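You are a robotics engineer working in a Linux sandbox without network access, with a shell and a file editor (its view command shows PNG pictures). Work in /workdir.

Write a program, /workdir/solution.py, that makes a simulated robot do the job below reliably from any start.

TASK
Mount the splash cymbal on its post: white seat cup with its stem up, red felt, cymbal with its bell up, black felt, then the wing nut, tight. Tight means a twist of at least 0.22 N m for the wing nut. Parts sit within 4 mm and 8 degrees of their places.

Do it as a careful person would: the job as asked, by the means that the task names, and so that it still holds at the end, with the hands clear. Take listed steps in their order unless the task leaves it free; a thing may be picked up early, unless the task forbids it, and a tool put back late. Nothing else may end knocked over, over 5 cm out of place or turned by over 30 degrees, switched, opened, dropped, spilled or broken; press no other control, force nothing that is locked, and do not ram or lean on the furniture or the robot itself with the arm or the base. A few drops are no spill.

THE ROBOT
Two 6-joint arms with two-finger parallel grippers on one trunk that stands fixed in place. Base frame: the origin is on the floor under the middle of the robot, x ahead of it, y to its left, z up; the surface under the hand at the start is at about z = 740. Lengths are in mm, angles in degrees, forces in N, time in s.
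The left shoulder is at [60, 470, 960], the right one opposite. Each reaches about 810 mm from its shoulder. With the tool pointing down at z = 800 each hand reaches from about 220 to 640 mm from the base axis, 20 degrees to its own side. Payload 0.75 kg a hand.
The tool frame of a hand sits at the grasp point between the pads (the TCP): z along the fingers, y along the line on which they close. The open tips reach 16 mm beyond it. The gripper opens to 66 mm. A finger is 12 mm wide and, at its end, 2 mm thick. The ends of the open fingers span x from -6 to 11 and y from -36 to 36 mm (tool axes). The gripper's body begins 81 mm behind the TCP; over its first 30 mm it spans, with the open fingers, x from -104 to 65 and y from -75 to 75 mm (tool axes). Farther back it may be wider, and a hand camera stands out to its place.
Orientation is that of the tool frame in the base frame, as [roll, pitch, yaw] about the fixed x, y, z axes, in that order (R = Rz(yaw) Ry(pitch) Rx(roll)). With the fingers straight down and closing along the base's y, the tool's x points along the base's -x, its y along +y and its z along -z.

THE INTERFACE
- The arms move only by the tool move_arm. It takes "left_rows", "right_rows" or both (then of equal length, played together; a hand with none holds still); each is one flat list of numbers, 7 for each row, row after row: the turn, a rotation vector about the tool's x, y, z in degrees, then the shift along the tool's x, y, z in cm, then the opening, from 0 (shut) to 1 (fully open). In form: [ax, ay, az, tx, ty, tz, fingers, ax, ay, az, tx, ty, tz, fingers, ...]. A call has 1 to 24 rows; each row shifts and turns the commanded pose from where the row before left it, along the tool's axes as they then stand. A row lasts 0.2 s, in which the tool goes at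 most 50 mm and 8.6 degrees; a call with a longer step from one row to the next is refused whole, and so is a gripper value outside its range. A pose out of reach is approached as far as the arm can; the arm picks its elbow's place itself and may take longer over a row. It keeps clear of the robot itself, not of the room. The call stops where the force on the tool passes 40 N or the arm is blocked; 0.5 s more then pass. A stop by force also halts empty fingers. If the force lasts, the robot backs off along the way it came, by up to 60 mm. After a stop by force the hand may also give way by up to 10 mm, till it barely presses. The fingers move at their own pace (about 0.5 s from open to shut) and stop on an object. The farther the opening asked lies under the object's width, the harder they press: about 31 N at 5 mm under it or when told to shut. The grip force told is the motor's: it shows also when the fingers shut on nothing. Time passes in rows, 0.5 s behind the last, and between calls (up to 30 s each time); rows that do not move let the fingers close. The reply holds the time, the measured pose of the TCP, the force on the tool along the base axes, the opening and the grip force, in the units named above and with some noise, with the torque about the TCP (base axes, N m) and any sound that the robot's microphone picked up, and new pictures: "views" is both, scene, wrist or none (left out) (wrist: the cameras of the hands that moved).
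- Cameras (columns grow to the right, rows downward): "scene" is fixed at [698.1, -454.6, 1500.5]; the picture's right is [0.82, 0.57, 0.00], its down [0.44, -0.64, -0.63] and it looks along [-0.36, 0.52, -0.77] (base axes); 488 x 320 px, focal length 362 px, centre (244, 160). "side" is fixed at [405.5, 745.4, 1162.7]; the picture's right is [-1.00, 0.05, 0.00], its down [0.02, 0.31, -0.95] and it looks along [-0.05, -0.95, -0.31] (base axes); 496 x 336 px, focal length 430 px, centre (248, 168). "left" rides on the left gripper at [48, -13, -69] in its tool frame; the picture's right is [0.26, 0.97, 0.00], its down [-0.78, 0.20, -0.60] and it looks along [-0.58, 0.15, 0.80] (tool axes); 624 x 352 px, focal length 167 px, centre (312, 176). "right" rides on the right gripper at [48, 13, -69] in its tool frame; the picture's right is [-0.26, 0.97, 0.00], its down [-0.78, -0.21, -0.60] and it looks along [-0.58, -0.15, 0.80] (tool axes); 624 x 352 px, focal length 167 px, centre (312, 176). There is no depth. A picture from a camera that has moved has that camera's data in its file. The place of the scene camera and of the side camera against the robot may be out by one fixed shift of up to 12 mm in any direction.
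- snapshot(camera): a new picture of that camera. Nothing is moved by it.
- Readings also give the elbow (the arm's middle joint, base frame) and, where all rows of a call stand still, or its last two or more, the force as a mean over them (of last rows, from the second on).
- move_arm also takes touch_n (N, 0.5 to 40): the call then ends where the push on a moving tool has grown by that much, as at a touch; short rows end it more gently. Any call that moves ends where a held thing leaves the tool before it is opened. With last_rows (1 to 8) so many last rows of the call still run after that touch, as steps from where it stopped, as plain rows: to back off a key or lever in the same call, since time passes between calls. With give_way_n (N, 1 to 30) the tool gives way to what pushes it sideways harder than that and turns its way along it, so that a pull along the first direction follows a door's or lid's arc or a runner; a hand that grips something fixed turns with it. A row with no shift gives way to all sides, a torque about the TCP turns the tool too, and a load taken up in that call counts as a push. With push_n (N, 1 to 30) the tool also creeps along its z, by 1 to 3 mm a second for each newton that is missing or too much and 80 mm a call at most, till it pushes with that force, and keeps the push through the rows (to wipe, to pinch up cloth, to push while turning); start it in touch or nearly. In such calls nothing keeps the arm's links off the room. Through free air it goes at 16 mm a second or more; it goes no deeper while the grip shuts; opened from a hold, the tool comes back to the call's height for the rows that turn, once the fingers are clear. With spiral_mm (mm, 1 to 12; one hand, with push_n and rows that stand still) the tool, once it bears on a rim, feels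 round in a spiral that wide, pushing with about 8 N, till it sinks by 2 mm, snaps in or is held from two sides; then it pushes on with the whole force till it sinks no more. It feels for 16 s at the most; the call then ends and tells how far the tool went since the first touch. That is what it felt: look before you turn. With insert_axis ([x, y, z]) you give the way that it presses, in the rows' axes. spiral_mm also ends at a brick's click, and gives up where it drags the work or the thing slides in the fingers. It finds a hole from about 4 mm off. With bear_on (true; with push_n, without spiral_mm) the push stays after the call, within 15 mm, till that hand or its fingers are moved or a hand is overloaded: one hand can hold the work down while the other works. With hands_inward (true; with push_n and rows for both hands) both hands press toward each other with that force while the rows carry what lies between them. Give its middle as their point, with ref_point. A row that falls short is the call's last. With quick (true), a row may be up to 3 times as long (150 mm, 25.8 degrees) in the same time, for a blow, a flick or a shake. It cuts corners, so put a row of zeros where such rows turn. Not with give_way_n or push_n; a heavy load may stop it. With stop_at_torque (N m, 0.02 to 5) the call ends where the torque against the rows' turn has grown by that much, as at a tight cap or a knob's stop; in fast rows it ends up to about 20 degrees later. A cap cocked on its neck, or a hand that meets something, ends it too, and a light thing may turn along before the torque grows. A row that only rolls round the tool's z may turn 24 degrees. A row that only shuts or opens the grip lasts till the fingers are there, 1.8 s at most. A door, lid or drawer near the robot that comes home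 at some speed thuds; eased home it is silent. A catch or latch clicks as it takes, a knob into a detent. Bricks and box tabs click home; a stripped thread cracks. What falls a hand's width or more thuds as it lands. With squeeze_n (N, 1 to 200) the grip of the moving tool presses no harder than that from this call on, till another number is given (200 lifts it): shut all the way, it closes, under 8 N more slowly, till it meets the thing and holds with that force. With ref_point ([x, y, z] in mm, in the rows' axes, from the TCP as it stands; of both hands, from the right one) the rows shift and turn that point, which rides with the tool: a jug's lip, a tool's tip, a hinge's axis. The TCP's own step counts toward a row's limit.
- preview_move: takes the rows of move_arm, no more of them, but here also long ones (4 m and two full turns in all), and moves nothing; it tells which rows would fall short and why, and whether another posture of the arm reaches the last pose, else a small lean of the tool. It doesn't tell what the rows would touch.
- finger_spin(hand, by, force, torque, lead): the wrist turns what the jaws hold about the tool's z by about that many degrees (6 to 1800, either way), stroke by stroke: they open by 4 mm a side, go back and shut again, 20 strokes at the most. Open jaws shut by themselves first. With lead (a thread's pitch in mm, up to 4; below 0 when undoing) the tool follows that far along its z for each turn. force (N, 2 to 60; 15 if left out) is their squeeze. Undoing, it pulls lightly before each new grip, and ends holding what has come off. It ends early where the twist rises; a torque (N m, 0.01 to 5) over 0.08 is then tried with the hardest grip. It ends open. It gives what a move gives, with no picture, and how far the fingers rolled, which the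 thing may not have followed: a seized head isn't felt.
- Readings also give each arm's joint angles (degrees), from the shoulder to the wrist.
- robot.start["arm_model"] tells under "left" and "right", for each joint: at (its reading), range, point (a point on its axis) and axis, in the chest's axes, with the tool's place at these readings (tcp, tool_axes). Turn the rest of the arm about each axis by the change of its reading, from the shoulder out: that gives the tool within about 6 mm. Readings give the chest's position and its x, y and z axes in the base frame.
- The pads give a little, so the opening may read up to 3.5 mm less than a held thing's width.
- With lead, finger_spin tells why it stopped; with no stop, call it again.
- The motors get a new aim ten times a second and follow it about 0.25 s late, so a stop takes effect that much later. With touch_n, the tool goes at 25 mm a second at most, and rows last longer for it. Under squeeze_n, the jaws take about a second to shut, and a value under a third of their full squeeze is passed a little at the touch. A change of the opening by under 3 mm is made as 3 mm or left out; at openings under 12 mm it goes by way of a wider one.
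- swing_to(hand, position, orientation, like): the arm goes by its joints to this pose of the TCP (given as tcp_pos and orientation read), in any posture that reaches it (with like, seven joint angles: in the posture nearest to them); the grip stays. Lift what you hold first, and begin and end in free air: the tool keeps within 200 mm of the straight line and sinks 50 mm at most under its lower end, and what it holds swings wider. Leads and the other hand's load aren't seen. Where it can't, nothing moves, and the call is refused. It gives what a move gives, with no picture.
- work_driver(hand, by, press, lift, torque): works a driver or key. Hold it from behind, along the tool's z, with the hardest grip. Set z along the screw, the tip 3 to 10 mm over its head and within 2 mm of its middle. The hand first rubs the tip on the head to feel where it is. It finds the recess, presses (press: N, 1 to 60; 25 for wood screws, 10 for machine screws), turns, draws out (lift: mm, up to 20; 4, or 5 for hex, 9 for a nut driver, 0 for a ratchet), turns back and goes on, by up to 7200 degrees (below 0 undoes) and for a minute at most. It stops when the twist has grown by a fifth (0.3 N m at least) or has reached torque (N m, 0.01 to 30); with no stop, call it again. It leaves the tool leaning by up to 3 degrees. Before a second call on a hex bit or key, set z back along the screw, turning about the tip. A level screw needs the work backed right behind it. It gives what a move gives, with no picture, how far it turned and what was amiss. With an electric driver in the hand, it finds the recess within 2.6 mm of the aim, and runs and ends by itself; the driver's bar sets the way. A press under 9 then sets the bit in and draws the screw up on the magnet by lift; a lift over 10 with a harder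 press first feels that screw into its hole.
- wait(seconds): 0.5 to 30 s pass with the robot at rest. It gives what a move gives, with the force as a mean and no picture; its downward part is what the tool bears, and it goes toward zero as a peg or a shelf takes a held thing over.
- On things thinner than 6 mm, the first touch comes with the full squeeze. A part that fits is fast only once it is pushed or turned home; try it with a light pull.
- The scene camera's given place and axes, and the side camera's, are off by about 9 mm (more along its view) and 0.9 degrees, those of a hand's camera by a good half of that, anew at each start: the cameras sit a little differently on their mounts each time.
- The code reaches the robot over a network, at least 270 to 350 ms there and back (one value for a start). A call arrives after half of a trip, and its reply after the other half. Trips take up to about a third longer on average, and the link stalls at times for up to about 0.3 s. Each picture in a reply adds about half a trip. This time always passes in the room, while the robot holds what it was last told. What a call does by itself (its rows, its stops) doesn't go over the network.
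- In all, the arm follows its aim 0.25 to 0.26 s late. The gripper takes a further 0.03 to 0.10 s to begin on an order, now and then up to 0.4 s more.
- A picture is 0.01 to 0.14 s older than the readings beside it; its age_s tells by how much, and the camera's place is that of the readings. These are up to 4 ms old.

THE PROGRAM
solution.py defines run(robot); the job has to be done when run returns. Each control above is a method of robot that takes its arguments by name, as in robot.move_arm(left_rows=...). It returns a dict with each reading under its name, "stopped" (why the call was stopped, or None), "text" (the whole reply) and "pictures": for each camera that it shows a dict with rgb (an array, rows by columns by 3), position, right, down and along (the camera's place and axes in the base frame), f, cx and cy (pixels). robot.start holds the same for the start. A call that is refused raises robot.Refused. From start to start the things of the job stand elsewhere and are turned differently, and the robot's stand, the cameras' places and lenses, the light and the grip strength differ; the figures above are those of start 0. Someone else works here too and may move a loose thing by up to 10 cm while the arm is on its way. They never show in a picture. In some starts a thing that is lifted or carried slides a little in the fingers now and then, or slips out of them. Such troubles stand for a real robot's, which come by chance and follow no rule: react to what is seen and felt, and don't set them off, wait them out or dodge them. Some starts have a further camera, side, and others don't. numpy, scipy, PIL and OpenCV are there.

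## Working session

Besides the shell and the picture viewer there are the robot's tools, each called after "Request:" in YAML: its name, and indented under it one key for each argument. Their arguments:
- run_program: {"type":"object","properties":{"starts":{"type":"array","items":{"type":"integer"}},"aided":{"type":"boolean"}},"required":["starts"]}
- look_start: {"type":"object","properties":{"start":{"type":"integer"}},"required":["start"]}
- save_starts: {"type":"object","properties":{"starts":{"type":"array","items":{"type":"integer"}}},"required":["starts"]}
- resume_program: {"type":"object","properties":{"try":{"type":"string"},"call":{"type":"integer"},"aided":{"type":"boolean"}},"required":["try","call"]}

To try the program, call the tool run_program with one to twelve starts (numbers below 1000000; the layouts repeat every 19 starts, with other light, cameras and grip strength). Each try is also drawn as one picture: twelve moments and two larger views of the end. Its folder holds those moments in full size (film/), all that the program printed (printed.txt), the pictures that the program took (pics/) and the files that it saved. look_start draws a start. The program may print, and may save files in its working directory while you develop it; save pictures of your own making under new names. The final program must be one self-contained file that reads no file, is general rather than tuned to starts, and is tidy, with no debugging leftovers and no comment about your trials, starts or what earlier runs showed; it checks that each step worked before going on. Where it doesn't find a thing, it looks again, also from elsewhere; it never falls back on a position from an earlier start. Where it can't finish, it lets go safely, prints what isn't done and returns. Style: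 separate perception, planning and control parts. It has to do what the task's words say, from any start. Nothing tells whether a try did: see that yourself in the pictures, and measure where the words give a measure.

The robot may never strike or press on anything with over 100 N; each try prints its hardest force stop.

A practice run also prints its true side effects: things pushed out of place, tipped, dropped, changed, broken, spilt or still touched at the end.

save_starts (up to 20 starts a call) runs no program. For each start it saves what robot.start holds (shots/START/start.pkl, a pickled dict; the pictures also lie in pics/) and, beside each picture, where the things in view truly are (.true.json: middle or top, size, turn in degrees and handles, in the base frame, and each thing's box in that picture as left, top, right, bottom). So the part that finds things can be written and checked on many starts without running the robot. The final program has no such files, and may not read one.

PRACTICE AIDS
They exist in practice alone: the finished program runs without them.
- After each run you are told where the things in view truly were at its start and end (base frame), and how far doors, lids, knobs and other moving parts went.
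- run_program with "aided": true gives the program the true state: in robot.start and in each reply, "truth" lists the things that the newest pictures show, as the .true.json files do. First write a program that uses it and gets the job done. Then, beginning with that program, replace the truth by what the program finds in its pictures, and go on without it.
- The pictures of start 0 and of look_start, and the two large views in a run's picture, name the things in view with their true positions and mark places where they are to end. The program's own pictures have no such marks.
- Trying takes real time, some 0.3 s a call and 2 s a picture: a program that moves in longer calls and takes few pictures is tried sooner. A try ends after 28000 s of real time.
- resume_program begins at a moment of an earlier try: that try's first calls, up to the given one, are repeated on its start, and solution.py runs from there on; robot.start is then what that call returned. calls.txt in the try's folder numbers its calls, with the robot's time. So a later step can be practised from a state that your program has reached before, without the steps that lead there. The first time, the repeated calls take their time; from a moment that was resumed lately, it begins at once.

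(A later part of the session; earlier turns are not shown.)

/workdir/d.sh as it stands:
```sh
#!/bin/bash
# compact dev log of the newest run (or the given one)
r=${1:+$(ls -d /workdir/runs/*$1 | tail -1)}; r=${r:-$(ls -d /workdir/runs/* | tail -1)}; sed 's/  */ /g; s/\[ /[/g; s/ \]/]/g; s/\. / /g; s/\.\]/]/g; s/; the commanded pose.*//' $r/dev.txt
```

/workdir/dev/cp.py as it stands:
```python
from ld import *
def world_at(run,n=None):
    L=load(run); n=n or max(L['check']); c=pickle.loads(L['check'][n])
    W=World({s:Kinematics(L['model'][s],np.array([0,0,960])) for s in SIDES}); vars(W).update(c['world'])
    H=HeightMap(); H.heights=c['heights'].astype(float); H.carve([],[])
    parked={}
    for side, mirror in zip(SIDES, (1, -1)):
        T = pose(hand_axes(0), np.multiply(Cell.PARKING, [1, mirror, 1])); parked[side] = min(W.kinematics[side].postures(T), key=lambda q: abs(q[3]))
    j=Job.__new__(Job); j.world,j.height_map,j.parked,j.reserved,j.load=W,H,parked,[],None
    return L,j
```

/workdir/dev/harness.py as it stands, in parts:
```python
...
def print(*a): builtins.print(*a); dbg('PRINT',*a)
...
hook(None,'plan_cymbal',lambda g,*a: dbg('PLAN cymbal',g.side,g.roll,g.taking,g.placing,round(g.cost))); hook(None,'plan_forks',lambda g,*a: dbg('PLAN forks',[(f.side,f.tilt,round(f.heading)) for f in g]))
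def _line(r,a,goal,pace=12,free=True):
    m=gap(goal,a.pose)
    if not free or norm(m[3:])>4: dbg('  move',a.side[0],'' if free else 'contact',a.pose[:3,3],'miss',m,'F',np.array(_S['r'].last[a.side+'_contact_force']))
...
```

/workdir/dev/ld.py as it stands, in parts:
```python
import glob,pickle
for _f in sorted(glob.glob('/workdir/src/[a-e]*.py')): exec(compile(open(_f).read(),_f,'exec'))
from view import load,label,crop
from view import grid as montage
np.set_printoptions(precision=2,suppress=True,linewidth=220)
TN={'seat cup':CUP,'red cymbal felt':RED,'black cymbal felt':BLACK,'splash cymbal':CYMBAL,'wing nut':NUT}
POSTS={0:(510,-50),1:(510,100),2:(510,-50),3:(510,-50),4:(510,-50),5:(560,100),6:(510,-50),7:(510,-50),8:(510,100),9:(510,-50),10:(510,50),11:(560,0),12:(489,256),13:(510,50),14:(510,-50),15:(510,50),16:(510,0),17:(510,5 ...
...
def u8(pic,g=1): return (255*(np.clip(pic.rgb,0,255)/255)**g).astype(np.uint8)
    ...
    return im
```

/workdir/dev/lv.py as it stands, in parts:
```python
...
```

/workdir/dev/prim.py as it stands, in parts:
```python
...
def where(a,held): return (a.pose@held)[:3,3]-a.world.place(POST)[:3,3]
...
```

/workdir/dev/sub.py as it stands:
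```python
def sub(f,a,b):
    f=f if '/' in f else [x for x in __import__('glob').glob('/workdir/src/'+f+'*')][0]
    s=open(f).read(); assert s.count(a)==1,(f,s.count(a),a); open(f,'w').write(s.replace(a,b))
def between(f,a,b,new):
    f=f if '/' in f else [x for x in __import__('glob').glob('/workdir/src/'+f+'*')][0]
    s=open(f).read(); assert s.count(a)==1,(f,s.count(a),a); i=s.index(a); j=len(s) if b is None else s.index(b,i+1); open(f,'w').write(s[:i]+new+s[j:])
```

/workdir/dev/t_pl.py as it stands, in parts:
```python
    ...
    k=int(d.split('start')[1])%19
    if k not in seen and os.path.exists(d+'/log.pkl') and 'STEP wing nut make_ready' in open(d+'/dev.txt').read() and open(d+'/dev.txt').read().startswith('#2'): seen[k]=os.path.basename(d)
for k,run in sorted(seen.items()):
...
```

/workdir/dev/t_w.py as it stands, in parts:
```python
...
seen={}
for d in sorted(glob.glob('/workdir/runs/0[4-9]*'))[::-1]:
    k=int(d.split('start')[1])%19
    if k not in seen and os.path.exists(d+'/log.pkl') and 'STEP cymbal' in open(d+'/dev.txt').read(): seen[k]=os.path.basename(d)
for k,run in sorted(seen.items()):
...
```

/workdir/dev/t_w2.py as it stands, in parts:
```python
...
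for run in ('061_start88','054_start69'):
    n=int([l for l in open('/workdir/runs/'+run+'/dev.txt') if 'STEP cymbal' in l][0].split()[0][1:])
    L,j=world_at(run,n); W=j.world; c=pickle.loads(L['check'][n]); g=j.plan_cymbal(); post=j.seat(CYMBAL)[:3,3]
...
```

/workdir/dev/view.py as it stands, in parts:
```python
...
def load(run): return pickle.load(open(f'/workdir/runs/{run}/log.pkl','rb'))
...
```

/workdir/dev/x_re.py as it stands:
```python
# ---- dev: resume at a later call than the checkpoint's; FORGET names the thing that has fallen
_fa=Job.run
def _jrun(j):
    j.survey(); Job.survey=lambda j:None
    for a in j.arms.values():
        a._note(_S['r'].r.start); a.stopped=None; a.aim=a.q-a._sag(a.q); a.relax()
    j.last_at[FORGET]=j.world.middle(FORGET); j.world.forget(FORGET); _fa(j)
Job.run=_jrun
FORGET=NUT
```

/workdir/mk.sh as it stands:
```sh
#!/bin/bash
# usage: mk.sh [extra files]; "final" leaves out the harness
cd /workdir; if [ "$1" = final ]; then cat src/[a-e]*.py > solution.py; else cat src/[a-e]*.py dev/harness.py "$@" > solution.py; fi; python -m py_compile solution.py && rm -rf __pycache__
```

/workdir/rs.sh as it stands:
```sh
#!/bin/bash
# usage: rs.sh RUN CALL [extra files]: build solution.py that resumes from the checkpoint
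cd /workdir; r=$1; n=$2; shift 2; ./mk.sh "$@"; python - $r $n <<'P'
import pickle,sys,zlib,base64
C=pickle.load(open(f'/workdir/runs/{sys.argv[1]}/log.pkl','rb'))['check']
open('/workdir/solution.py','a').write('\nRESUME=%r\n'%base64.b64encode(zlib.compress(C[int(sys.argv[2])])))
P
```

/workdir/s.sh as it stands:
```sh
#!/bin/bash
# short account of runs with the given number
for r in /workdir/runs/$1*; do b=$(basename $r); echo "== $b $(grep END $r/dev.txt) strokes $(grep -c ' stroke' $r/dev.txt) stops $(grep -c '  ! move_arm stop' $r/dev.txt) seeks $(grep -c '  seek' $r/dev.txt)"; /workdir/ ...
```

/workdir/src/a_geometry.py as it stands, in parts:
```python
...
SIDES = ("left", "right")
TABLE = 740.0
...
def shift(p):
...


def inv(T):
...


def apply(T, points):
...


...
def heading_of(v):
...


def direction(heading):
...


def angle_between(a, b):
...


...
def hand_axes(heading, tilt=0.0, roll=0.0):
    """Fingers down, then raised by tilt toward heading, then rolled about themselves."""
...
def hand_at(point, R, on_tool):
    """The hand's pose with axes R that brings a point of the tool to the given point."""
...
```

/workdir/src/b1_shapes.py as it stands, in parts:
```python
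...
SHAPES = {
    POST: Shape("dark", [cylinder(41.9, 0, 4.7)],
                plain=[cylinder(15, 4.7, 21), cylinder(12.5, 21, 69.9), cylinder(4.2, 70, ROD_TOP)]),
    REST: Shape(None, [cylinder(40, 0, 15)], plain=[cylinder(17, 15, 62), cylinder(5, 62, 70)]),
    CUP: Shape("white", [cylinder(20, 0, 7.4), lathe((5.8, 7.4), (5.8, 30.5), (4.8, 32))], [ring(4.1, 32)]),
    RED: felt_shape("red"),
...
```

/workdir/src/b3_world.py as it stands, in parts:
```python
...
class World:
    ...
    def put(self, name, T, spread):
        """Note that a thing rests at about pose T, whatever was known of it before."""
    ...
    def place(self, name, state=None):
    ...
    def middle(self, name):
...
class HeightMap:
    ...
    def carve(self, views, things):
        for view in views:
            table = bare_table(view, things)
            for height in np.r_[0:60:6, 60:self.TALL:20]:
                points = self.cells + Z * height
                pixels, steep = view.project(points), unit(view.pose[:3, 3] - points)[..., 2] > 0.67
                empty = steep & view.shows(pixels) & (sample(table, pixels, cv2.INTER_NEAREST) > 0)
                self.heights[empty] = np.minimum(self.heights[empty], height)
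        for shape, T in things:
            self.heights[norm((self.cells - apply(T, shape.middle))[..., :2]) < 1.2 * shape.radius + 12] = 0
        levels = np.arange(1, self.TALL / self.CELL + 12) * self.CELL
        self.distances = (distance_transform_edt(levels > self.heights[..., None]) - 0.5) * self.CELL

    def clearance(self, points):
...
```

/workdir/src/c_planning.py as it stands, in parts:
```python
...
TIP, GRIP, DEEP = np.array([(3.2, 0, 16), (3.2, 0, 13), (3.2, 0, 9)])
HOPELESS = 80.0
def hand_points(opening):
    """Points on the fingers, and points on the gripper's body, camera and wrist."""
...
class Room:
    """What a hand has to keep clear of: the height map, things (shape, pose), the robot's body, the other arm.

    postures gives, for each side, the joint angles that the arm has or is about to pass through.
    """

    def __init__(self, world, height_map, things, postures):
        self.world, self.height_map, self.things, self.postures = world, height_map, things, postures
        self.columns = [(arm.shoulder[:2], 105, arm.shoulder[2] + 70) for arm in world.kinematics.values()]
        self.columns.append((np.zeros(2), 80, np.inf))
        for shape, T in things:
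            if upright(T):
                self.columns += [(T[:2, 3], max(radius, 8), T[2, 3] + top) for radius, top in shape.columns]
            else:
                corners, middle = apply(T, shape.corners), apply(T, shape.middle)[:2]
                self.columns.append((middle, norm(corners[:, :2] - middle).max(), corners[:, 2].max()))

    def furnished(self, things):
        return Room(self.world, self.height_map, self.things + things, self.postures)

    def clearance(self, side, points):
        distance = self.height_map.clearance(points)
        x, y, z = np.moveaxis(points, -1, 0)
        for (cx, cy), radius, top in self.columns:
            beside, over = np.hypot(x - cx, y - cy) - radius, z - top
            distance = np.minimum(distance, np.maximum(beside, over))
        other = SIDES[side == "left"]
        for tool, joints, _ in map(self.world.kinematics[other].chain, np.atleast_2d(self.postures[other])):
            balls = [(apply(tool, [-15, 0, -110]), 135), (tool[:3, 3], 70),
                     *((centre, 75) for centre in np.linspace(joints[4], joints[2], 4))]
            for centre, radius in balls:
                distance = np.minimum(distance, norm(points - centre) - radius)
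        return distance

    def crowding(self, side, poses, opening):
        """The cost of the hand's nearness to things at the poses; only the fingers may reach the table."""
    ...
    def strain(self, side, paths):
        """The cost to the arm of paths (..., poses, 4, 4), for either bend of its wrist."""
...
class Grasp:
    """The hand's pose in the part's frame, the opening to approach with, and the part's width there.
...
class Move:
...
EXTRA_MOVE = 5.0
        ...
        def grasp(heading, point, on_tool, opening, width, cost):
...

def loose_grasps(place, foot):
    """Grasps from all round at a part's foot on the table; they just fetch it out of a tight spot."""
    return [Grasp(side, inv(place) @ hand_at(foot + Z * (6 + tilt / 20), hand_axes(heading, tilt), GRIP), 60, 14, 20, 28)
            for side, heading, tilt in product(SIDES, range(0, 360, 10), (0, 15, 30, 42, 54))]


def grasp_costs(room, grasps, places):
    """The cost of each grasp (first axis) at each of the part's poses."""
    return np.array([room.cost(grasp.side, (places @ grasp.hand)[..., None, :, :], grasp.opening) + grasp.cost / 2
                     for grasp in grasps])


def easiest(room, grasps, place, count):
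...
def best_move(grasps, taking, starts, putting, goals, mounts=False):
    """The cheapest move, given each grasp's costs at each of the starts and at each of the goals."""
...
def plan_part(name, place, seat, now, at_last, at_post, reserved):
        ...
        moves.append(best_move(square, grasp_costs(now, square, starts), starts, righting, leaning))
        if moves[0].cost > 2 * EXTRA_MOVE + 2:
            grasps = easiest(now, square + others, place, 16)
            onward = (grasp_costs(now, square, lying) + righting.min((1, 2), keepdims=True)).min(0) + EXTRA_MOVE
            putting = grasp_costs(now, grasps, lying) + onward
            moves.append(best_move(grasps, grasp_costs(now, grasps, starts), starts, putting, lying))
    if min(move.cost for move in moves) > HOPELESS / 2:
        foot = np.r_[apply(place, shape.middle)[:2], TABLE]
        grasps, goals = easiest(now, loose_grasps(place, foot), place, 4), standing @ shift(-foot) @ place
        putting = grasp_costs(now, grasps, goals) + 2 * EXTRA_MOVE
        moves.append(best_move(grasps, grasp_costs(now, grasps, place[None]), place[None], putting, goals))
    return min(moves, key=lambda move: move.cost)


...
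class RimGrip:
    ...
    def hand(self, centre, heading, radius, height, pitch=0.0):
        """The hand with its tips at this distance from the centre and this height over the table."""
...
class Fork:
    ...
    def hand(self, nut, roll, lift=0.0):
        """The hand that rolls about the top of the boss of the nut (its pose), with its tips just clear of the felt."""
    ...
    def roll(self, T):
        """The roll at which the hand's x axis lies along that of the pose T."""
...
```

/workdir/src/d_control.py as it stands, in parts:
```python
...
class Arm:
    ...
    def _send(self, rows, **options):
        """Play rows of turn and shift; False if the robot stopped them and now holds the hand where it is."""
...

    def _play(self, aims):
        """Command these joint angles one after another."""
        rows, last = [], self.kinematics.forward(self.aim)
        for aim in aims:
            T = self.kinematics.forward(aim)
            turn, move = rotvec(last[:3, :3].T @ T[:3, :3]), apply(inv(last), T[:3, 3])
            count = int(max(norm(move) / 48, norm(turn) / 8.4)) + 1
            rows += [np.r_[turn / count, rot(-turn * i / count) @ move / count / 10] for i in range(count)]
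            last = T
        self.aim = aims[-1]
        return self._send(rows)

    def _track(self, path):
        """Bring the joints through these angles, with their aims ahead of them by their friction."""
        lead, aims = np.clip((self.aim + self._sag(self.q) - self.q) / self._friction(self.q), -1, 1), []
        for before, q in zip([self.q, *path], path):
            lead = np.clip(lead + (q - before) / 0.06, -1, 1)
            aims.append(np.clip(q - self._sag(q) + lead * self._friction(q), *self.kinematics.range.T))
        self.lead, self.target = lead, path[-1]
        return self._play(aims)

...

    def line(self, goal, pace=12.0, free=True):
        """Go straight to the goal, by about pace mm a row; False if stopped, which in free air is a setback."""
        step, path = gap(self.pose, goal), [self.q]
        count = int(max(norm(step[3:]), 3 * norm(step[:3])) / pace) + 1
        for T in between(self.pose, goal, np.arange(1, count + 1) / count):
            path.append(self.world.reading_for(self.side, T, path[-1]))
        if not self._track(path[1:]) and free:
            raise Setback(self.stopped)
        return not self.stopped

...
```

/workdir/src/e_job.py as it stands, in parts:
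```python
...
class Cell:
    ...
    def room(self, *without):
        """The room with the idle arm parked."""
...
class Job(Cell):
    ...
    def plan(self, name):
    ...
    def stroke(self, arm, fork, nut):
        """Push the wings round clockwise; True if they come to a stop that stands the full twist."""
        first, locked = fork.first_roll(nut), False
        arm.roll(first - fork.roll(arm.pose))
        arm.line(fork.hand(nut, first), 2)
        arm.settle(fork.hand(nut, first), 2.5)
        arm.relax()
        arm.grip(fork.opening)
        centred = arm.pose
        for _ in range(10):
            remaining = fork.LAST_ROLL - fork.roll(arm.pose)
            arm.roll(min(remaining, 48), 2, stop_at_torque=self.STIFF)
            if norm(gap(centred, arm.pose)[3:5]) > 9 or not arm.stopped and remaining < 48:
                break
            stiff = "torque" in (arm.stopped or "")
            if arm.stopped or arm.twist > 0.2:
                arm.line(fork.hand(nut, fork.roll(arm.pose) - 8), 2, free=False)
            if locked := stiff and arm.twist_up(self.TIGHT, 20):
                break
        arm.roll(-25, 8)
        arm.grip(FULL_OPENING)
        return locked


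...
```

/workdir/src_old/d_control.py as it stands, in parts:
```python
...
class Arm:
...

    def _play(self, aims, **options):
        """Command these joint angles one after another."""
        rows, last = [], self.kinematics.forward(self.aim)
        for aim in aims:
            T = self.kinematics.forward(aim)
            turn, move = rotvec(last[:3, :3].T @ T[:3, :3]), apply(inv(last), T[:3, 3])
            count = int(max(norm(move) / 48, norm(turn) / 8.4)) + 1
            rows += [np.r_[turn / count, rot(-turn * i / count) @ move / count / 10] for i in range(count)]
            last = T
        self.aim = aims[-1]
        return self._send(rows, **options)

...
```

View /workdir/v/a.png

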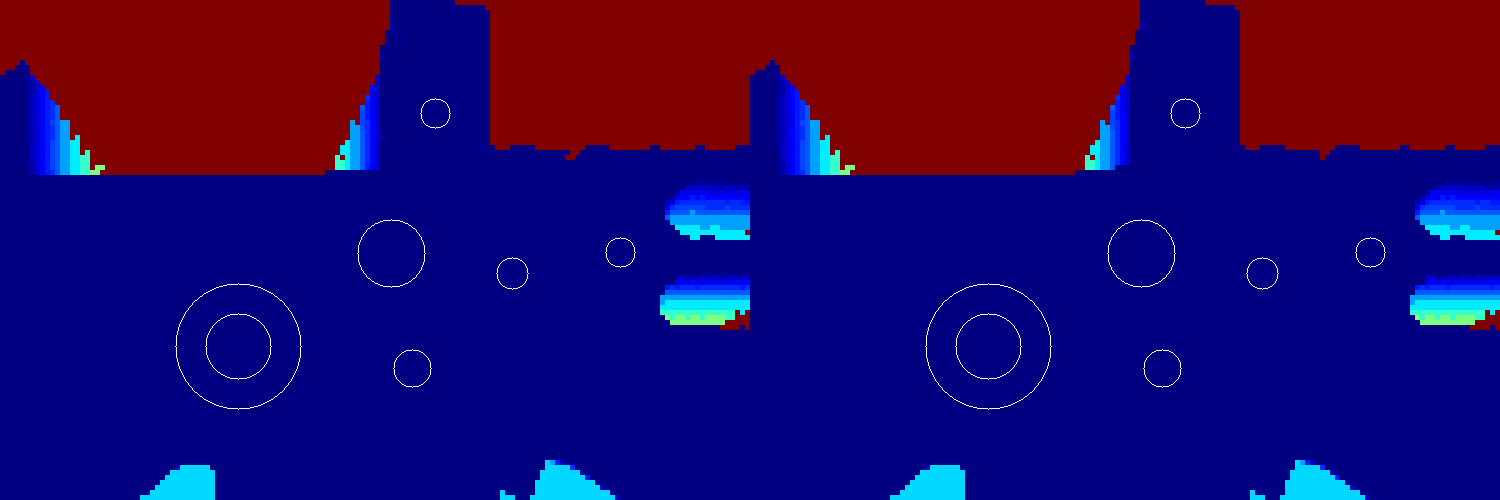

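```bash
cd /workdir/dev && cat > t_mv.py <<'E'
from cp import *
import os,sys,time
np.set_printoptions(precision=0,suppress=True,linewidth=220)
seen={}
for d in sorted(glob.glob('/workdir/runs/0[4-9]*'))[::-1]:
    k=int(d.split('start')[1])%19
    if k not in seen and os.path.exists(d+'/log.pkl') and 'STEP wing nut make_ready' in open(d+'/dev.txt').read() and open(d+'/dev.txt').read().startswith('#2'): seen[k]=os.path.basename(d)
par=int(sys.argv[1]); tot=0; bad=[]
for k,run in sorted(seen.items()):
    if k%2!=par: continue
    L=load(run); _,j=world_at(run,min(L['check'])); W=j.world
    for name in (NUT,BLACK,CUP,RED):
        P=W.place(name)
        for h in range(0,360,45):
            T=shift(direction(h+10)*85)@P; m=apply(T,SHAPES[name].middle); W.put(name,P,2)
            if j.room(name).clearance('left',np.r_[m[:2],TABLE+6])<SHAPES[name].radius+8: continue
            tot+=1
            if name!=NUT and m[0]<560 and m[0]>330 and j.room(name).clearance('left',np.r_[m[:2],TABLE+6])>60: continue
            W.put(name,T,2); c=j.plan(name).cost
            if c>HOPELESS: bad.append((run,name,T)); print(k,name,m[:2],round(c),'free',round(float(j.room(name).clearance('left',np.r_[m[:2],TABLE+6]))),end=' | ',flush=True)
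        W.put(name,P,2)
print('\n',len(bad),'of',tot); pickle.dump(bad,open(f'bad{par}.pkl','wb'))
E
export OMP_NUM_THREADS=1; (timeout 560 python3 t_mv.py 0 > mv0.txt 2>&1 &) ; timeout 560 python3 t_mv.py 1 > mv1.txt 2>&1; sleep 5; cat mv0.txt mv1.txt
```

```text
2 wing nut [691. -84.] 1323 free 45 | 4 red felt [ 670. -129.] 1002 free 39 | 8 seat cup [691.  48.] 8000 free 63 | 3 black felt [ 665. -119.] 1006 free 57 | 7 red felt [ 675. -112.] 1055 free 54 | 
 2 of 190
```

```bash
cd /workdir/dev && cat mv0.txt; cat > t_mv2.py <<'E'
from cp import *
np.set_printoptions(precision=0,suppress=True,linewidth=220)
cases=[(2,NUT,691,-84),(4,RED,670,-129),(8,CUP,691,48),(3,BLACK,665,-119),(7,RED,675,-112),(3,BLACK,676,-102)]
import os
seen={}
for d in sorted(glob.glob('/workdir/runs/0[4-9]*'))[::-1]:
    k=int(d.split('start')[1])%19
    if k not in seen and os.path.exists(d+'/log.pkl') and 'STEP wing nut make_ready' in open(d+'/dev.txt').read() and open(d+'/dev.txt').read().startswith('#2'): seen[k]=os.path.basename(d)
for k,name,x,y in cases:
    L=load(seen[k]); _,j=world_at(seen[k],min(L['check'])); W=j.world
    T=shift(np.r_[(x,y)-W.middle(name)[:2],0])@W.place(name); W.put(name,T,2); room=j.room(name); out=[]
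    for opening in (60,2*SHAPES[name].radius+8):
        best=[]
        for side,h,t in product(SIDES,range(-90,90,5),range(30,62,4)):
            H=hand_at(np.r_[x,y,TABLE+6+t/20],hand_axes(h,t),GRIP); s=room.strain(side,H[None,None]).min()
            if s<40:
                f,b=hand_points(opening); P=apply(H,np.vstack([f,b]))
                hm=j.height_map; D=hm.distances
                inside=distance_transform_edt(hm.heights>100)*6 if not best else inside
                i=np.clip(np.round((P[:,:2]-hm.CORNER[:2])/6).astype(int),0,[114,239]); dep=inside[i[:,0],i[:,1]]
                best.append((dep.max() if dep.max() else -hm.clearance(P).min(),round(s),side[0],h,t,round(float(P[np.argmax(dep),2]-TABLE)),round(float(room.crowding(side,H[None],opening)[0]))))
        out.append(min(best) if best else None)
    print(k,name,out)
E
OMP_NUM_THREADS=1 python3 t_mv2.py | sed 's/np.float64//g'
```

```text
2 wing nut [691. -84.] 1323 free 45 | 4 red felt [ 670. -129.] 1002 free 39 | 8 seat cup [691.  48.] 8000 free 63 | 
 3 of 193
2 wing nut [((12.0), 21, 'r', 20, 58, 65, 1442), ((12.0), 21, 'r', 20, 58, 65, 1442)]
4 red felt [((12.0), 4, 'r', -5, 58, 45, 1139), ((8.485281374238571), 4, 'r', -5, 58, 53, 1139)]
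8 seat cup [None, None]
3 black felt [((3.0), 36, 'r', -5, 58, 11, 1187), ((-3.0), 4, 'r', 0, 58, 11, 157)]
7 red felt [((12.0), 35, 'r', 0, 58, 53, 1140), ((6.0), 35, 'r', 0, 58, 53, 1140)]
3 black felt [((6.0), 4, 'r', 10, 58, 62, 1165), ((-3.0), 4, 'r', 10, 58, 11, 182)]
```

```bash
cd /workdir && python3 - <<'E'
import sys; sys.path.insert(0,'dev')
from sub import *
sub('c','''    postures gives, for each side, the joint angles that the arm has or is about to pass through.
    """

    def __init__(self, world, height_map, things, postures):
        self.world, self.height_map, self.things, self.postures = world, height_map, things, postures
''','''    postures gives, for each side, the joint angles that the arm has or is about to pass through.
    The height map errs on the safe side; in a tight spot, the allowance is taken off it.
    """

    def __init__(self, world, height_map, things, postures, allowance=0.0):
        self.world, self.height_map, self.things, self.postures = world, height_map, things, postures
        self.allowance = allowance
''')
sub('c','''    def clearance(self, side, points):
        distance = self.height_map.clearance(points)
''','''    def tight(self):
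        return Room(self.world, self.height_map, self.things, self.postures, 16.0)

    def clearance(self, side, points):
        distance = self.height_map.clearance(points) + self.allowance
''')
sub('b3','''        self.distances = (distance_transform_edt(levels > self.heights[..., None]) - 0.5) * self.CELL
''','''        free = levels > self.heights[..., None]
        self.distances = np.where(free, distance_transform_edt(free) - 0.5, 0.5 - distance_transform_edt(~free)) * self.CELL
''')
between('c','def loose_grasps','def grasp_costs','''def loose_grasps(shape, place, foot):
    """Grasps from all round at a part's foot on the table; they just fetch it out of a tight spot."""
    opening = max(2 * shape.radius, shape.height + 16) + 8
    return [Grasp(side, inv(place) @ hand_at(foot + Z * (6 + tilt / 20), hand_axes(heading, tilt), GRIP), opening, 14, 20, 28)
            for side, heading, tilt in product(SIDES, range(0, 360, 6), (0, 15, 30, 42, 50, 54, 57))]


''')
sub('c','''        grasps, goals = easiest(now, loose_grasps(place, foot), place, 4), standing @ shift(-foot) @ place
        putting = grasp_costs(now, grasps, goals) + 2 * EXTRA_MOVE
        moves.append(best_move(grasps, grasp_costs(now, grasps, place[None]), place[None], putting, goals))
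''','''        loose, goals = loose_grasps(shape, place, foot), standing @ shift(-foot) @ place
        for room, extra in ((now, 2 * EXTRA_MOVE), (now.tight(), 5 * EXTRA_MOVE)):
            grasps = easiest(room, loose, place, 4)
            putting = grasp_costs(now, grasps, goals) + extra
            moves.append(best_move(grasps, grasp_costs(room, grasps, place[None]), place[None], putting, goals))
''')
# gentler re-centring
sub('d','    def _play(self, aims):','    def _play(self, aims, **options):')
sub('d','''        self.aim = aims[-1]
        return self._send(rows)''','''        self.aim = aims[-1]
        return self._send(rows, **options)''')
sub('d','    def _track(self, path):','    def _track(self, path, **options):')
sub('d','        return self._play(aims)','        return self._play(aims, **options)')
sub('d','    def line(self, goal, pace=12.0, free=True):','    def line(self, goal, pace=12.0, free=True, **options):')
sub('d','        if not self._track(path[1:]) and free:','        if not self._track(path[1:], **options) and free:')
sub('e','arm.line(fork.hand(nut, fork.roll(arm.pose) - 8), 2, free=False)','arm.line(fork.hand(nut, fork.roll(arm.pose) - 8, 1), 2, free=False, touch_n=18)')
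sub('dev/harness.py','def _line(r,a,goal,pace=12,free=True):','def _line(r,a,goal,pace=12,free=True,**k):')
E
cd dev; cat > t_mv3.py <<'E'
exec(open('t_mv2.py').read().split('    for opening')[0]+'''    import time; t=time.time(); m=j.plan(name); H=m.start@m.grasp.hand; print(k,name,round(m.cost),m.grasp.side,m.grasp.opening,round(angle_between(H[:3,2],-Z)),round(heading_of(H[:3,2])),round(time.time()-t,1))
t=time.time(); j.height_map.carve([],[]); print(time.time()-t)''')
E
OMP_NUM_THREADS=1 python3 t_mv3.py; cd ..; sed -n 107,112p runs/065_start117/calls.txt; echo "FORGET=BLACK" > dev/x_fb.py; ./rs.sh 065_start117 99 dev/x_re.py dev/x_fb.py
```

```text
2 wing nut 110 right 55.265209192385896 54 18 3.3
4 red felt 64 right 45.400000000000006 54 -6 2.4
8 seat cup 8000 left 60 8 0 3.2
3 black felt 55 right 45.400000000000006 50 6 2.4
7 red felt 60 right 45.400000000000006 50 6 2.3
3 black felt 59 right 45.400000000000006 50 18 2.4
0.2920410633087158
107 190.4 s snapshot
108 191.7 s move_arm
109 194.8 s move_arm
110 196.1 s move_arm
111 197.8 s swing_to
112 198.9 s move_arm
```

Request:
resume_program:
  try: "065_start117"
  call: 110
  aided: true

```text
start 117: the program ran to its end; ended at 1466 s after 800 calls; force stops 0; side effects: none; picture: runs/066_start117/film.png
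truly, at the start (base frame, mm): seat cup middle [486.0, -194.0, 756.0], turned 142.0 degrees; red cymbal felt middle [512.0, -323.0, 746.0], turned -65.0 degrees; splash cymbal middle [398.0, 133.0, 794.0], turned -108.0 degrees; black cymbal felt middle [581.0, -127.0, 746.0], turned 35.0 degrees; wing nut middle [364.0, -281.0, 750.0], turned 54.0 degrees; cymbal rest middle [398.0, 133.0, 775.0], turned -108.0 degrees; brass base plate middle [450.0, -465.0, 761.0], turned -90.0 degrees; plate rest middle [450.0, -465.0, 747.0], turned -90.0 degrees; pickup cover middle [555.0, -465.0, 748.0], turned -93.0 degrees; pickup leaflet middle [724.0, -380.0, 873.0], turned -90.0 degrees; white spacer middle [430.0, -605.0, 747.0], turned -90.0 degrees; amplifier leaflet middle [696.0, 170.0, 873.0], turned 90.0 degrees
truly, at the end (base frame, mm): seat cup middle [510.0, -51.0, 826.0], turned -115.0 degrees; red cymbal felt middle [509.0, -51.0, 824.0], turned 56.0 degrees; splash cymbal middle [510.0, -51.0, 822.0], turned -117.0 degrees; black cymbal felt middle [677.0, -102.0, 746.0], turned 29.0 degrees; wing nut middle [313.0, -176.0, 753.0], turned -179.0 degrees; brass base plate middle [450.0, -465.0, 761.0], turned -90.0 degrees; plate rest middle [450.0, -465.0, 747.0], turned -90.0 degrees; white spacer middle [430.0, -605.0, 747.0], turned -90.0 degrees; pickup cover middle [555.0, -465.0, 748.0], turned -93.0 degrees
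black felt: it slipped out of the fingers; trying again
black felt: it slipped out of the fingers; trying again
black felt: it slipped out of the fingers; trying again
black felt: it slipped out of the fingers; trying again
black felt: it slipped out of the fingers; trying again
black felt: it slipped out of the fingers; trying again
black felt: it slipped out of the fingers; trying again
black felt: it slipped out of the fingers; trying again
black felt: it slipped out of the fingers; trying again
black felt: it slipped out of the fingers; trying again
seat cup: it would not go onto the rod; trying again
black felt: no way to take it is seen; trying again
black felt: no way to take it is seen; trying again
black felt: no way to take it is seen; trying again
black felt: no way to take it is seen; trying again
black felt: no way to take it is seen; trying again
black felt: no way to take it is seen; trying again
black felt: no way to take it is seen; trying again
black felt: no way to take it is seen; trying again
black felt: no way to take it is seen; trying again
black felt: no way to take it is seen; trying again
Stopped: the black felt could not be handled. Not done: black felt not mounted, wing nut not mounted, wing nut not tight.
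```

```bash
cd /workdir && ./d.sh 066_start117 | grep -E "PLAN black|PRINT|match black|hand black|route [4-9]|limit" | cut -c1-170 | head -14; ./s.sh 066 3; python3 - <<'E'
import pickle
L=pickle.load(open('/workdir/runs/066_start117/log.pkl','rb'))
print({(t['name'],tuple(t['centre']),t['yaw']) for e in L['views'] for t in e['truth'].values() if 'leaflet' in t['name']})
E
```

```text
#132 match black felt [0.0, -0.0] [579.7 -136.9 746] y0 t0 true [677 -102 746] y29 t0 z0
#146 route 4 [-21, -12, -7, -11, -7, -13, -8, -8]
#152 match black felt [0.98, 0.43] [673.6 -102.1 746] y-0 t0 true [677 -102 746] y29 t0 z0
#152 PLAN black felt right 60 w14L t54 h12 at [673.6 -102.1] -> (array([310., -270]), 'up') t54 h102
#163 hand black felt 0.48 d [0.7 2.3 -0.8 -1 -0.4 -2.7] [670.2 -106.9 785.9] y-0 t3 true [677 -102 746] y29 t0 z0 op 0.0
#163 PRINT black felt: it slipped out of the fingers; trying again
#171 match black felt [0.98, 0.42] [674 -102 746] y0 t0 true [677 -102 746] y29 t0 z0
#171 PLAN black felt right 60 w14L t54 h12 at [674 -102] -> (array([310., -270]), 'up') t54 h102
#182 hand black felt 0.63 d [0.5 10.2 -1 0.3 -0 -2.5] [670.7 -104.1 784.8] y-0 t11 true [677 -102 746] y29 t0 z0 op 0.0
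#182 PRINT black felt: it slipped out of the fingers; trying again
#190 match black felt [0.98, 0.42] [674.3 -102.1 746] y0 t0 true [677 -102 746] y29 t0 z0
#190 PLAN black felt right 60 w14L t54 h12 at [674.3 -102.1] -> (array([310., -270]), 'up') t54 h102
#201 hand black felt 0.66 d [-0.1 10 -0.3 0.9 -1.1 -4.5] [670.7 -108.5 784.7] y-0 t10 true [677 -102 746] y29 t0 z0 op 0.0
#201 PRINT black felt: it slipped out of the fingers; trying again
== 066_start117 #897 END t 1465.7 strokes 0 stops 5 seeks 7
#163 PRINT black felt: it slipped out of the fingers; trying again
#182 PRINT black felt: it slipped out of the fingers; trying again
#201 PRINT black felt: it slipped out of the fingers; trying again
#228 PRINT black felt: it slipped out of the fingers; trying again
#247 PRINT black felt: it slipped out of the fingers; trying again
#271 PRINT black felt: it slipped out of the fingers; trying again
#300 PRINT black felt: it slipped out of the fingers; trying again
#322 PRINT black felt: it slipped out of the fingers; trying again
#344 PRINT black felt: it slipped out of the fingers; trying again
#366 PRINT black felt: it slipped out of the fingers; trying again
#428 PRINT seat cup: it would not go onto the rod; trying again
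#477 REFUSED swing_to it found no way there; nothing moved
#478 REFUSED swing_to it found no way there; nothing moved
#614 PRINT black felt: no way to take it is seen; trying again
#645 PRINT black felt: no way to take it is seen; trying again
#676 PRINT black felt: no way to take it is seen; trying again
#707 PRINT black felt: no way to take it is seen; trying again
#738 PRINT black felt: no way to take it is seen; trying again
#769 PRINT black felt: no way to take it is seen; trying again
#800 PRINT black felt: no way to take it is seen; trying again
#831 PRINT black felt: no way to take it is seen; trying again
#862 PRINT black felt: no way to take it is seen; trying again
#893 PRINT black felt: no way to take it is seen; trying again
#893 PRINT Stopped: the black felt could not be handled Not done: black felt not mounted, wing nut not mounted, wing nut not tight
{('pickup leaflet', (724.0, -380.0, 873.0), -90.0), ('amplifier leaflet', (696.0, 170.0, 873.0), 90.0)}
```

```bash
cd /workdir && ./d.sh 066_start117 | awk -F'[# ]' '($2>=153 && $2<=163) || ($2>=386 && $2<=440)' | grep -v "  look" | cut -c1-170 | head -60
```

```text
#155 look r [646 -117 908] corr [-0 -0 0] 
#157 look r [665 -104 809] corr [0.7 0.1 -0.4] B
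#159 look r [664 -103 776] corr [-0.5 -0.1 0.2] B
#159 settle [-0.7 1.2 1.7] [-0.7 1.2 1.7]
#160 move r contact [663.7 -104.5 759] miss [0.2 0 -0.2 -1.2 -0.6 0] F [-4.3 -2.8 4]
#162 grip 0.0
#163 look r [662 -108 797] corr [0 0 0] 
#163 hand black felt 0.48 d [0.7 2.3 -0.8 -1 -0.4 -2.7] [670.2 -106.9 785.9] y-0 t3 true [677 -102 746] y29 t0 z0 op 0.0
#163 PRINT black felt: it slipped out of the fingers; trying again
#387 move r contact [509.6 -48.4 879.1] miss [0.2 -0.5 0.2 0.6 -0.4 4.2] F [7.9 5.2 2.8]
#388 ! move_arm stopped in row 4 (right hand): it sank and bears again, or is held from two sides; the com the right tool went since the first touch: [3.4, 8.8, -6.6]
#389 seek [513.1 -40.5 873.7]
#390 look r [514 -40 873] corr [0 0.3 -0.1] PY
#390 hand seat cup 0.28 d [3.9 4.6 -0.7 2.1 -0.3 -2.2] [510.9 -41.5 869.2] y42 t5 true [519 -38 870] y-178 t27 z103 op 37.4
#392 look r [510 -49 895] corr [0.1 -0.1 0.1] PY
#392 hand seat cup 0.38 d [3 3.7 -0.5 2.3 -0.2 -0.4] [506.7 -50.6 888.8] y40 t5 true [515 -47 891] y-180 t31 z123 op 37.4
#394 move r contact [508.3 -47.1 877.6] miss [0.2 0.1 0.1 -0.5 1.1 2.8] F [3.4 1.9 -0.4]
#395 ! move_arm stopped in row 4 (right hand): it sank and bears again, or is held from two sides; the com the right tool went since the first touch: [3.7, 8.0, -6.6]
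#396 seek [513.5 -37.8 864.8]
#397 look r [514 -38 865] corr [-0.1 0 -0.2] PY
#397 hand seat cup 0.26 d [2.7 1 -0.7 0.4 0.1 0.2] [511.8 -38.2 858.3] y42 t4 true [522 -33 861] y174 t49 z90 op 37.4
#399 look r [510 -50 897] corr [0.1 -0.1 0.1] PY
#399 hand seat cup 0.32 d [2.1 1.4 -0.4 -6.7 0.7 -9.4] [511.3 -47 901.7] y40 t3 true [518 -46 893] y170 t53 z122 op 37.4
#402 settle [1.5 1.4 1.8] [-0.1 0.3 4.2]
#403 move r contact [511.3 -50 877.8] miss [-0.1 0.1 -0.1 0 -1.7 2.9] F [8.1 6.9 -0.2]
#404 ! move_arm the right tool went since the first touch: [1.4, 9.0, -38.4]
#405 seek [512.8 -36.9 829.3]
#406 look r [513 -37 829] corr [-0.4 0.3 -0] P
#406 hand seat cup 0.37 d [-2 -1.4 0.8 -1.5 -0.3 2.6] [513.5 -37.5 821.2] y41 t5 true [525 -29 823] y150 t77 z52 op 37.4
#407 move r [507.6 -51.1 899.8] miss [-0.1 0.1 -0.1 -1.2 -2.7 3] F [-6.7 -5.8 -1]
#408 look r [509 -51 900] corr [0.3 -0.5 -0] PY
#408 hand seat cup 0.36 d [3.5 6.6 -0.3 -7.7 -0.4 -8] [512.9 -47.1 903] y40 t8 true [521 -44 891] y140 t83 z122 op 37.4
#410 settle [-1.6 0.5 3.5] [0.5 0.2 0.6]
#411 move r contact [508.7 -45 879.3] miss [0.5 -0.3 0.4 -0.1 0.8 4.5] F [10.4 7.1 1.6]
#412 ! move_arm stopped in row 4 (right hand): it sank and bears again, or is held from two sides; the com the right tool went since the first touch: [-3.3, 9.8, -27.4]
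#413 seek [506.7 -34.3 836.7]
#414 look r [507 -34 837] corr [-0 0.2 -0.2] PY
#414 hand seat cup 0.37 d [0 0.8 -0.1 -1.6 0.8 1.8] [506.6 -32.8 829.5] y43 t2 true [520 -25 829] y146 t80 z60 op 37.4
#416 look r [510 -50 897] corr [0.1 -0.2 0.3] PY
#416 hand seat cup 0.27 d [2.8 -0.3 -0.3 -7.8 -0.7 -7] [512.8 -47.6 899.5] y40 t3 true [522 -42 889] y140 t83 z120 op 37.4
#418 move r contact [506.5 -47.9 887.9] miss [0.6 -0.8 -0.1 0.3 0.6 13] F [6.7 5 6.2]
#419 ! move_arm the right tool went since the first touch: [-0.4, 8.2, -44.0]
#420 seek [506.3 -38.1 843.2]
#421 look r [507 -38 843] corr [-0.3 0.3 -0.2] PY
#421 hand seat cup 0.33 d [1.3 -0.6 -0.1 -8.5 0 6.4] [511.9 -32.4 832.3] y42 t4 true [520 -29 834] y142 t83 z65 op 37.4
#423 look r [510 -51 897] corr [0.3 -0.3 0.1] PY
#423 hand seat cup 0.23 d [2.5 -1.9 -0.3 -8.8 -0.5 -6.2] [513.4 -47.3 898.6] y40 t3 true [523 -42 888] y139 t84 z119 op 37.2
#425 move r contact [510.2 -49.6 886] miss [0.7 -0.8 0.1 1.5 1.4 11.2] F [7.5 6.1 2.5]
#426 ! move_arm stopped in row 4 (right hand): it sank and bears again, or is held from two sides; the com the right tool went since the first touch: [-1.9, 7.5, -24.2]
#427 seek [508.3 -40 840.5]
#428 look r [509 -40 840] corr [-0 0.1 -0.1] PY
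#428 hand seat cup 0.33 d [-1.1 -2.5 0.3 -5.4 -0.2 3.2] [511.4 -37.9 832] y42 t6 true [522 -31 832] y144 t81 z63 op 37.2
#428 PRINT seat cup: it would not go onto the rod; trying again
#429 grip 37.2
#433 move r contact [484 -190.8 770.2] miss [0.4 -0.7 -0.1 1.9 2.5 9.3] F [-7.3 -4.3 12.6]
#440 look r [478 -203 850] corr [-0.5 -0.4 0] PRC
#440 match seat cup [0.55, 0.98] [517.7 -198.7 752.7] y91 t121 true [521 -199 752] y34 t120 z-17
#440 PLAN seat cup right 11 w36 t18 h1 at [503.9 -199] -> (array([346.2, -34.5]), 'lie') t18 h-50
```

```bash
cd /workdir && ./d.sh 066_start117 | awk -F'[# ]' '($2>=366 && $2<=387)' | grep -E "cup|move|settle|look|grip" | tail -14 | cut -c1-170; echo; for d in runs/057* runs/058* runs/061* runs/065*; do awk -v d=${d#runs/} '/STEP seat cup/{on=1} /STEP red/{on=0} on&&/  seek/{s++} on&&/hand seat cup/{t=t" "$5} END{printf "%s:%d", substr(d,10), s; if(s>1) printf "(%s)", t; printf "  "}' $d/dev.txt; done; cd dev;  python3 lv.py 066_start117 "[379,383,384,390,392,397]" 75
```

```text
#366 look r [665 -106 797] corr [-0 -0 -0] 
#366 STEP seat cup mount
#366 PLAN seat cup right 0 w37 t15 h0 at [482.8 -193.9] -> post t15 h40
#372 look r [463 -207 908] corr [-0 -0.2 -0] PRC
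#374 look r [484 -194 809] corr [0.6 0.2 0.1] PRC
#376 look r [483 -193 774] corr [-0.1 -0.1 0.3] PRC
#377 move r contact [482.1 -193.4 759] miss [0.1 0 -0.1 -0.4 0.4 0.2] F [-0.8 -1.3 1.2]
#378 grip 37.4
#380 grip 37.4
#381 look r [482 -194 798] corr [-0.1 0.2 -0.3] PR
#381 hand seat cup 0.75 d [0.3 -1.6 -0.5 1.4 -0.1 0.1] [480.7 -194 794.5] y0 t2 true [484 -195 794] y143 t2 z38 op 37.4
#385 look r [510 -48 895] corr [0.2 -0.2 0.2] PY
#385 hand seat cup 0.80 d [0.2 -4.5 -0.1 0 -0.1 2.6] [508.4 -49.1 888.9] y41 t5 true [512 -50 889] y-176 t5 z131 op 37.4
#387 move r contact [509.6 -48.4 879.1] miss [0.2 -0.5 0.2 0.6 -0.4 4.2] F [7.9 5.2 2.8]

65:0  68:0  71:0  72:0  73:0  74:0  75:0  65:1  76:0  77:0  78:0  79:0  80:0  81:0  82:1  101:0  104:1  106:0  88:0  89:0  90:0  91:0  92:0  107:0  110:0  111:0  112:0  113:0  114:0  115:0  116:0  117:0  125:0  
```

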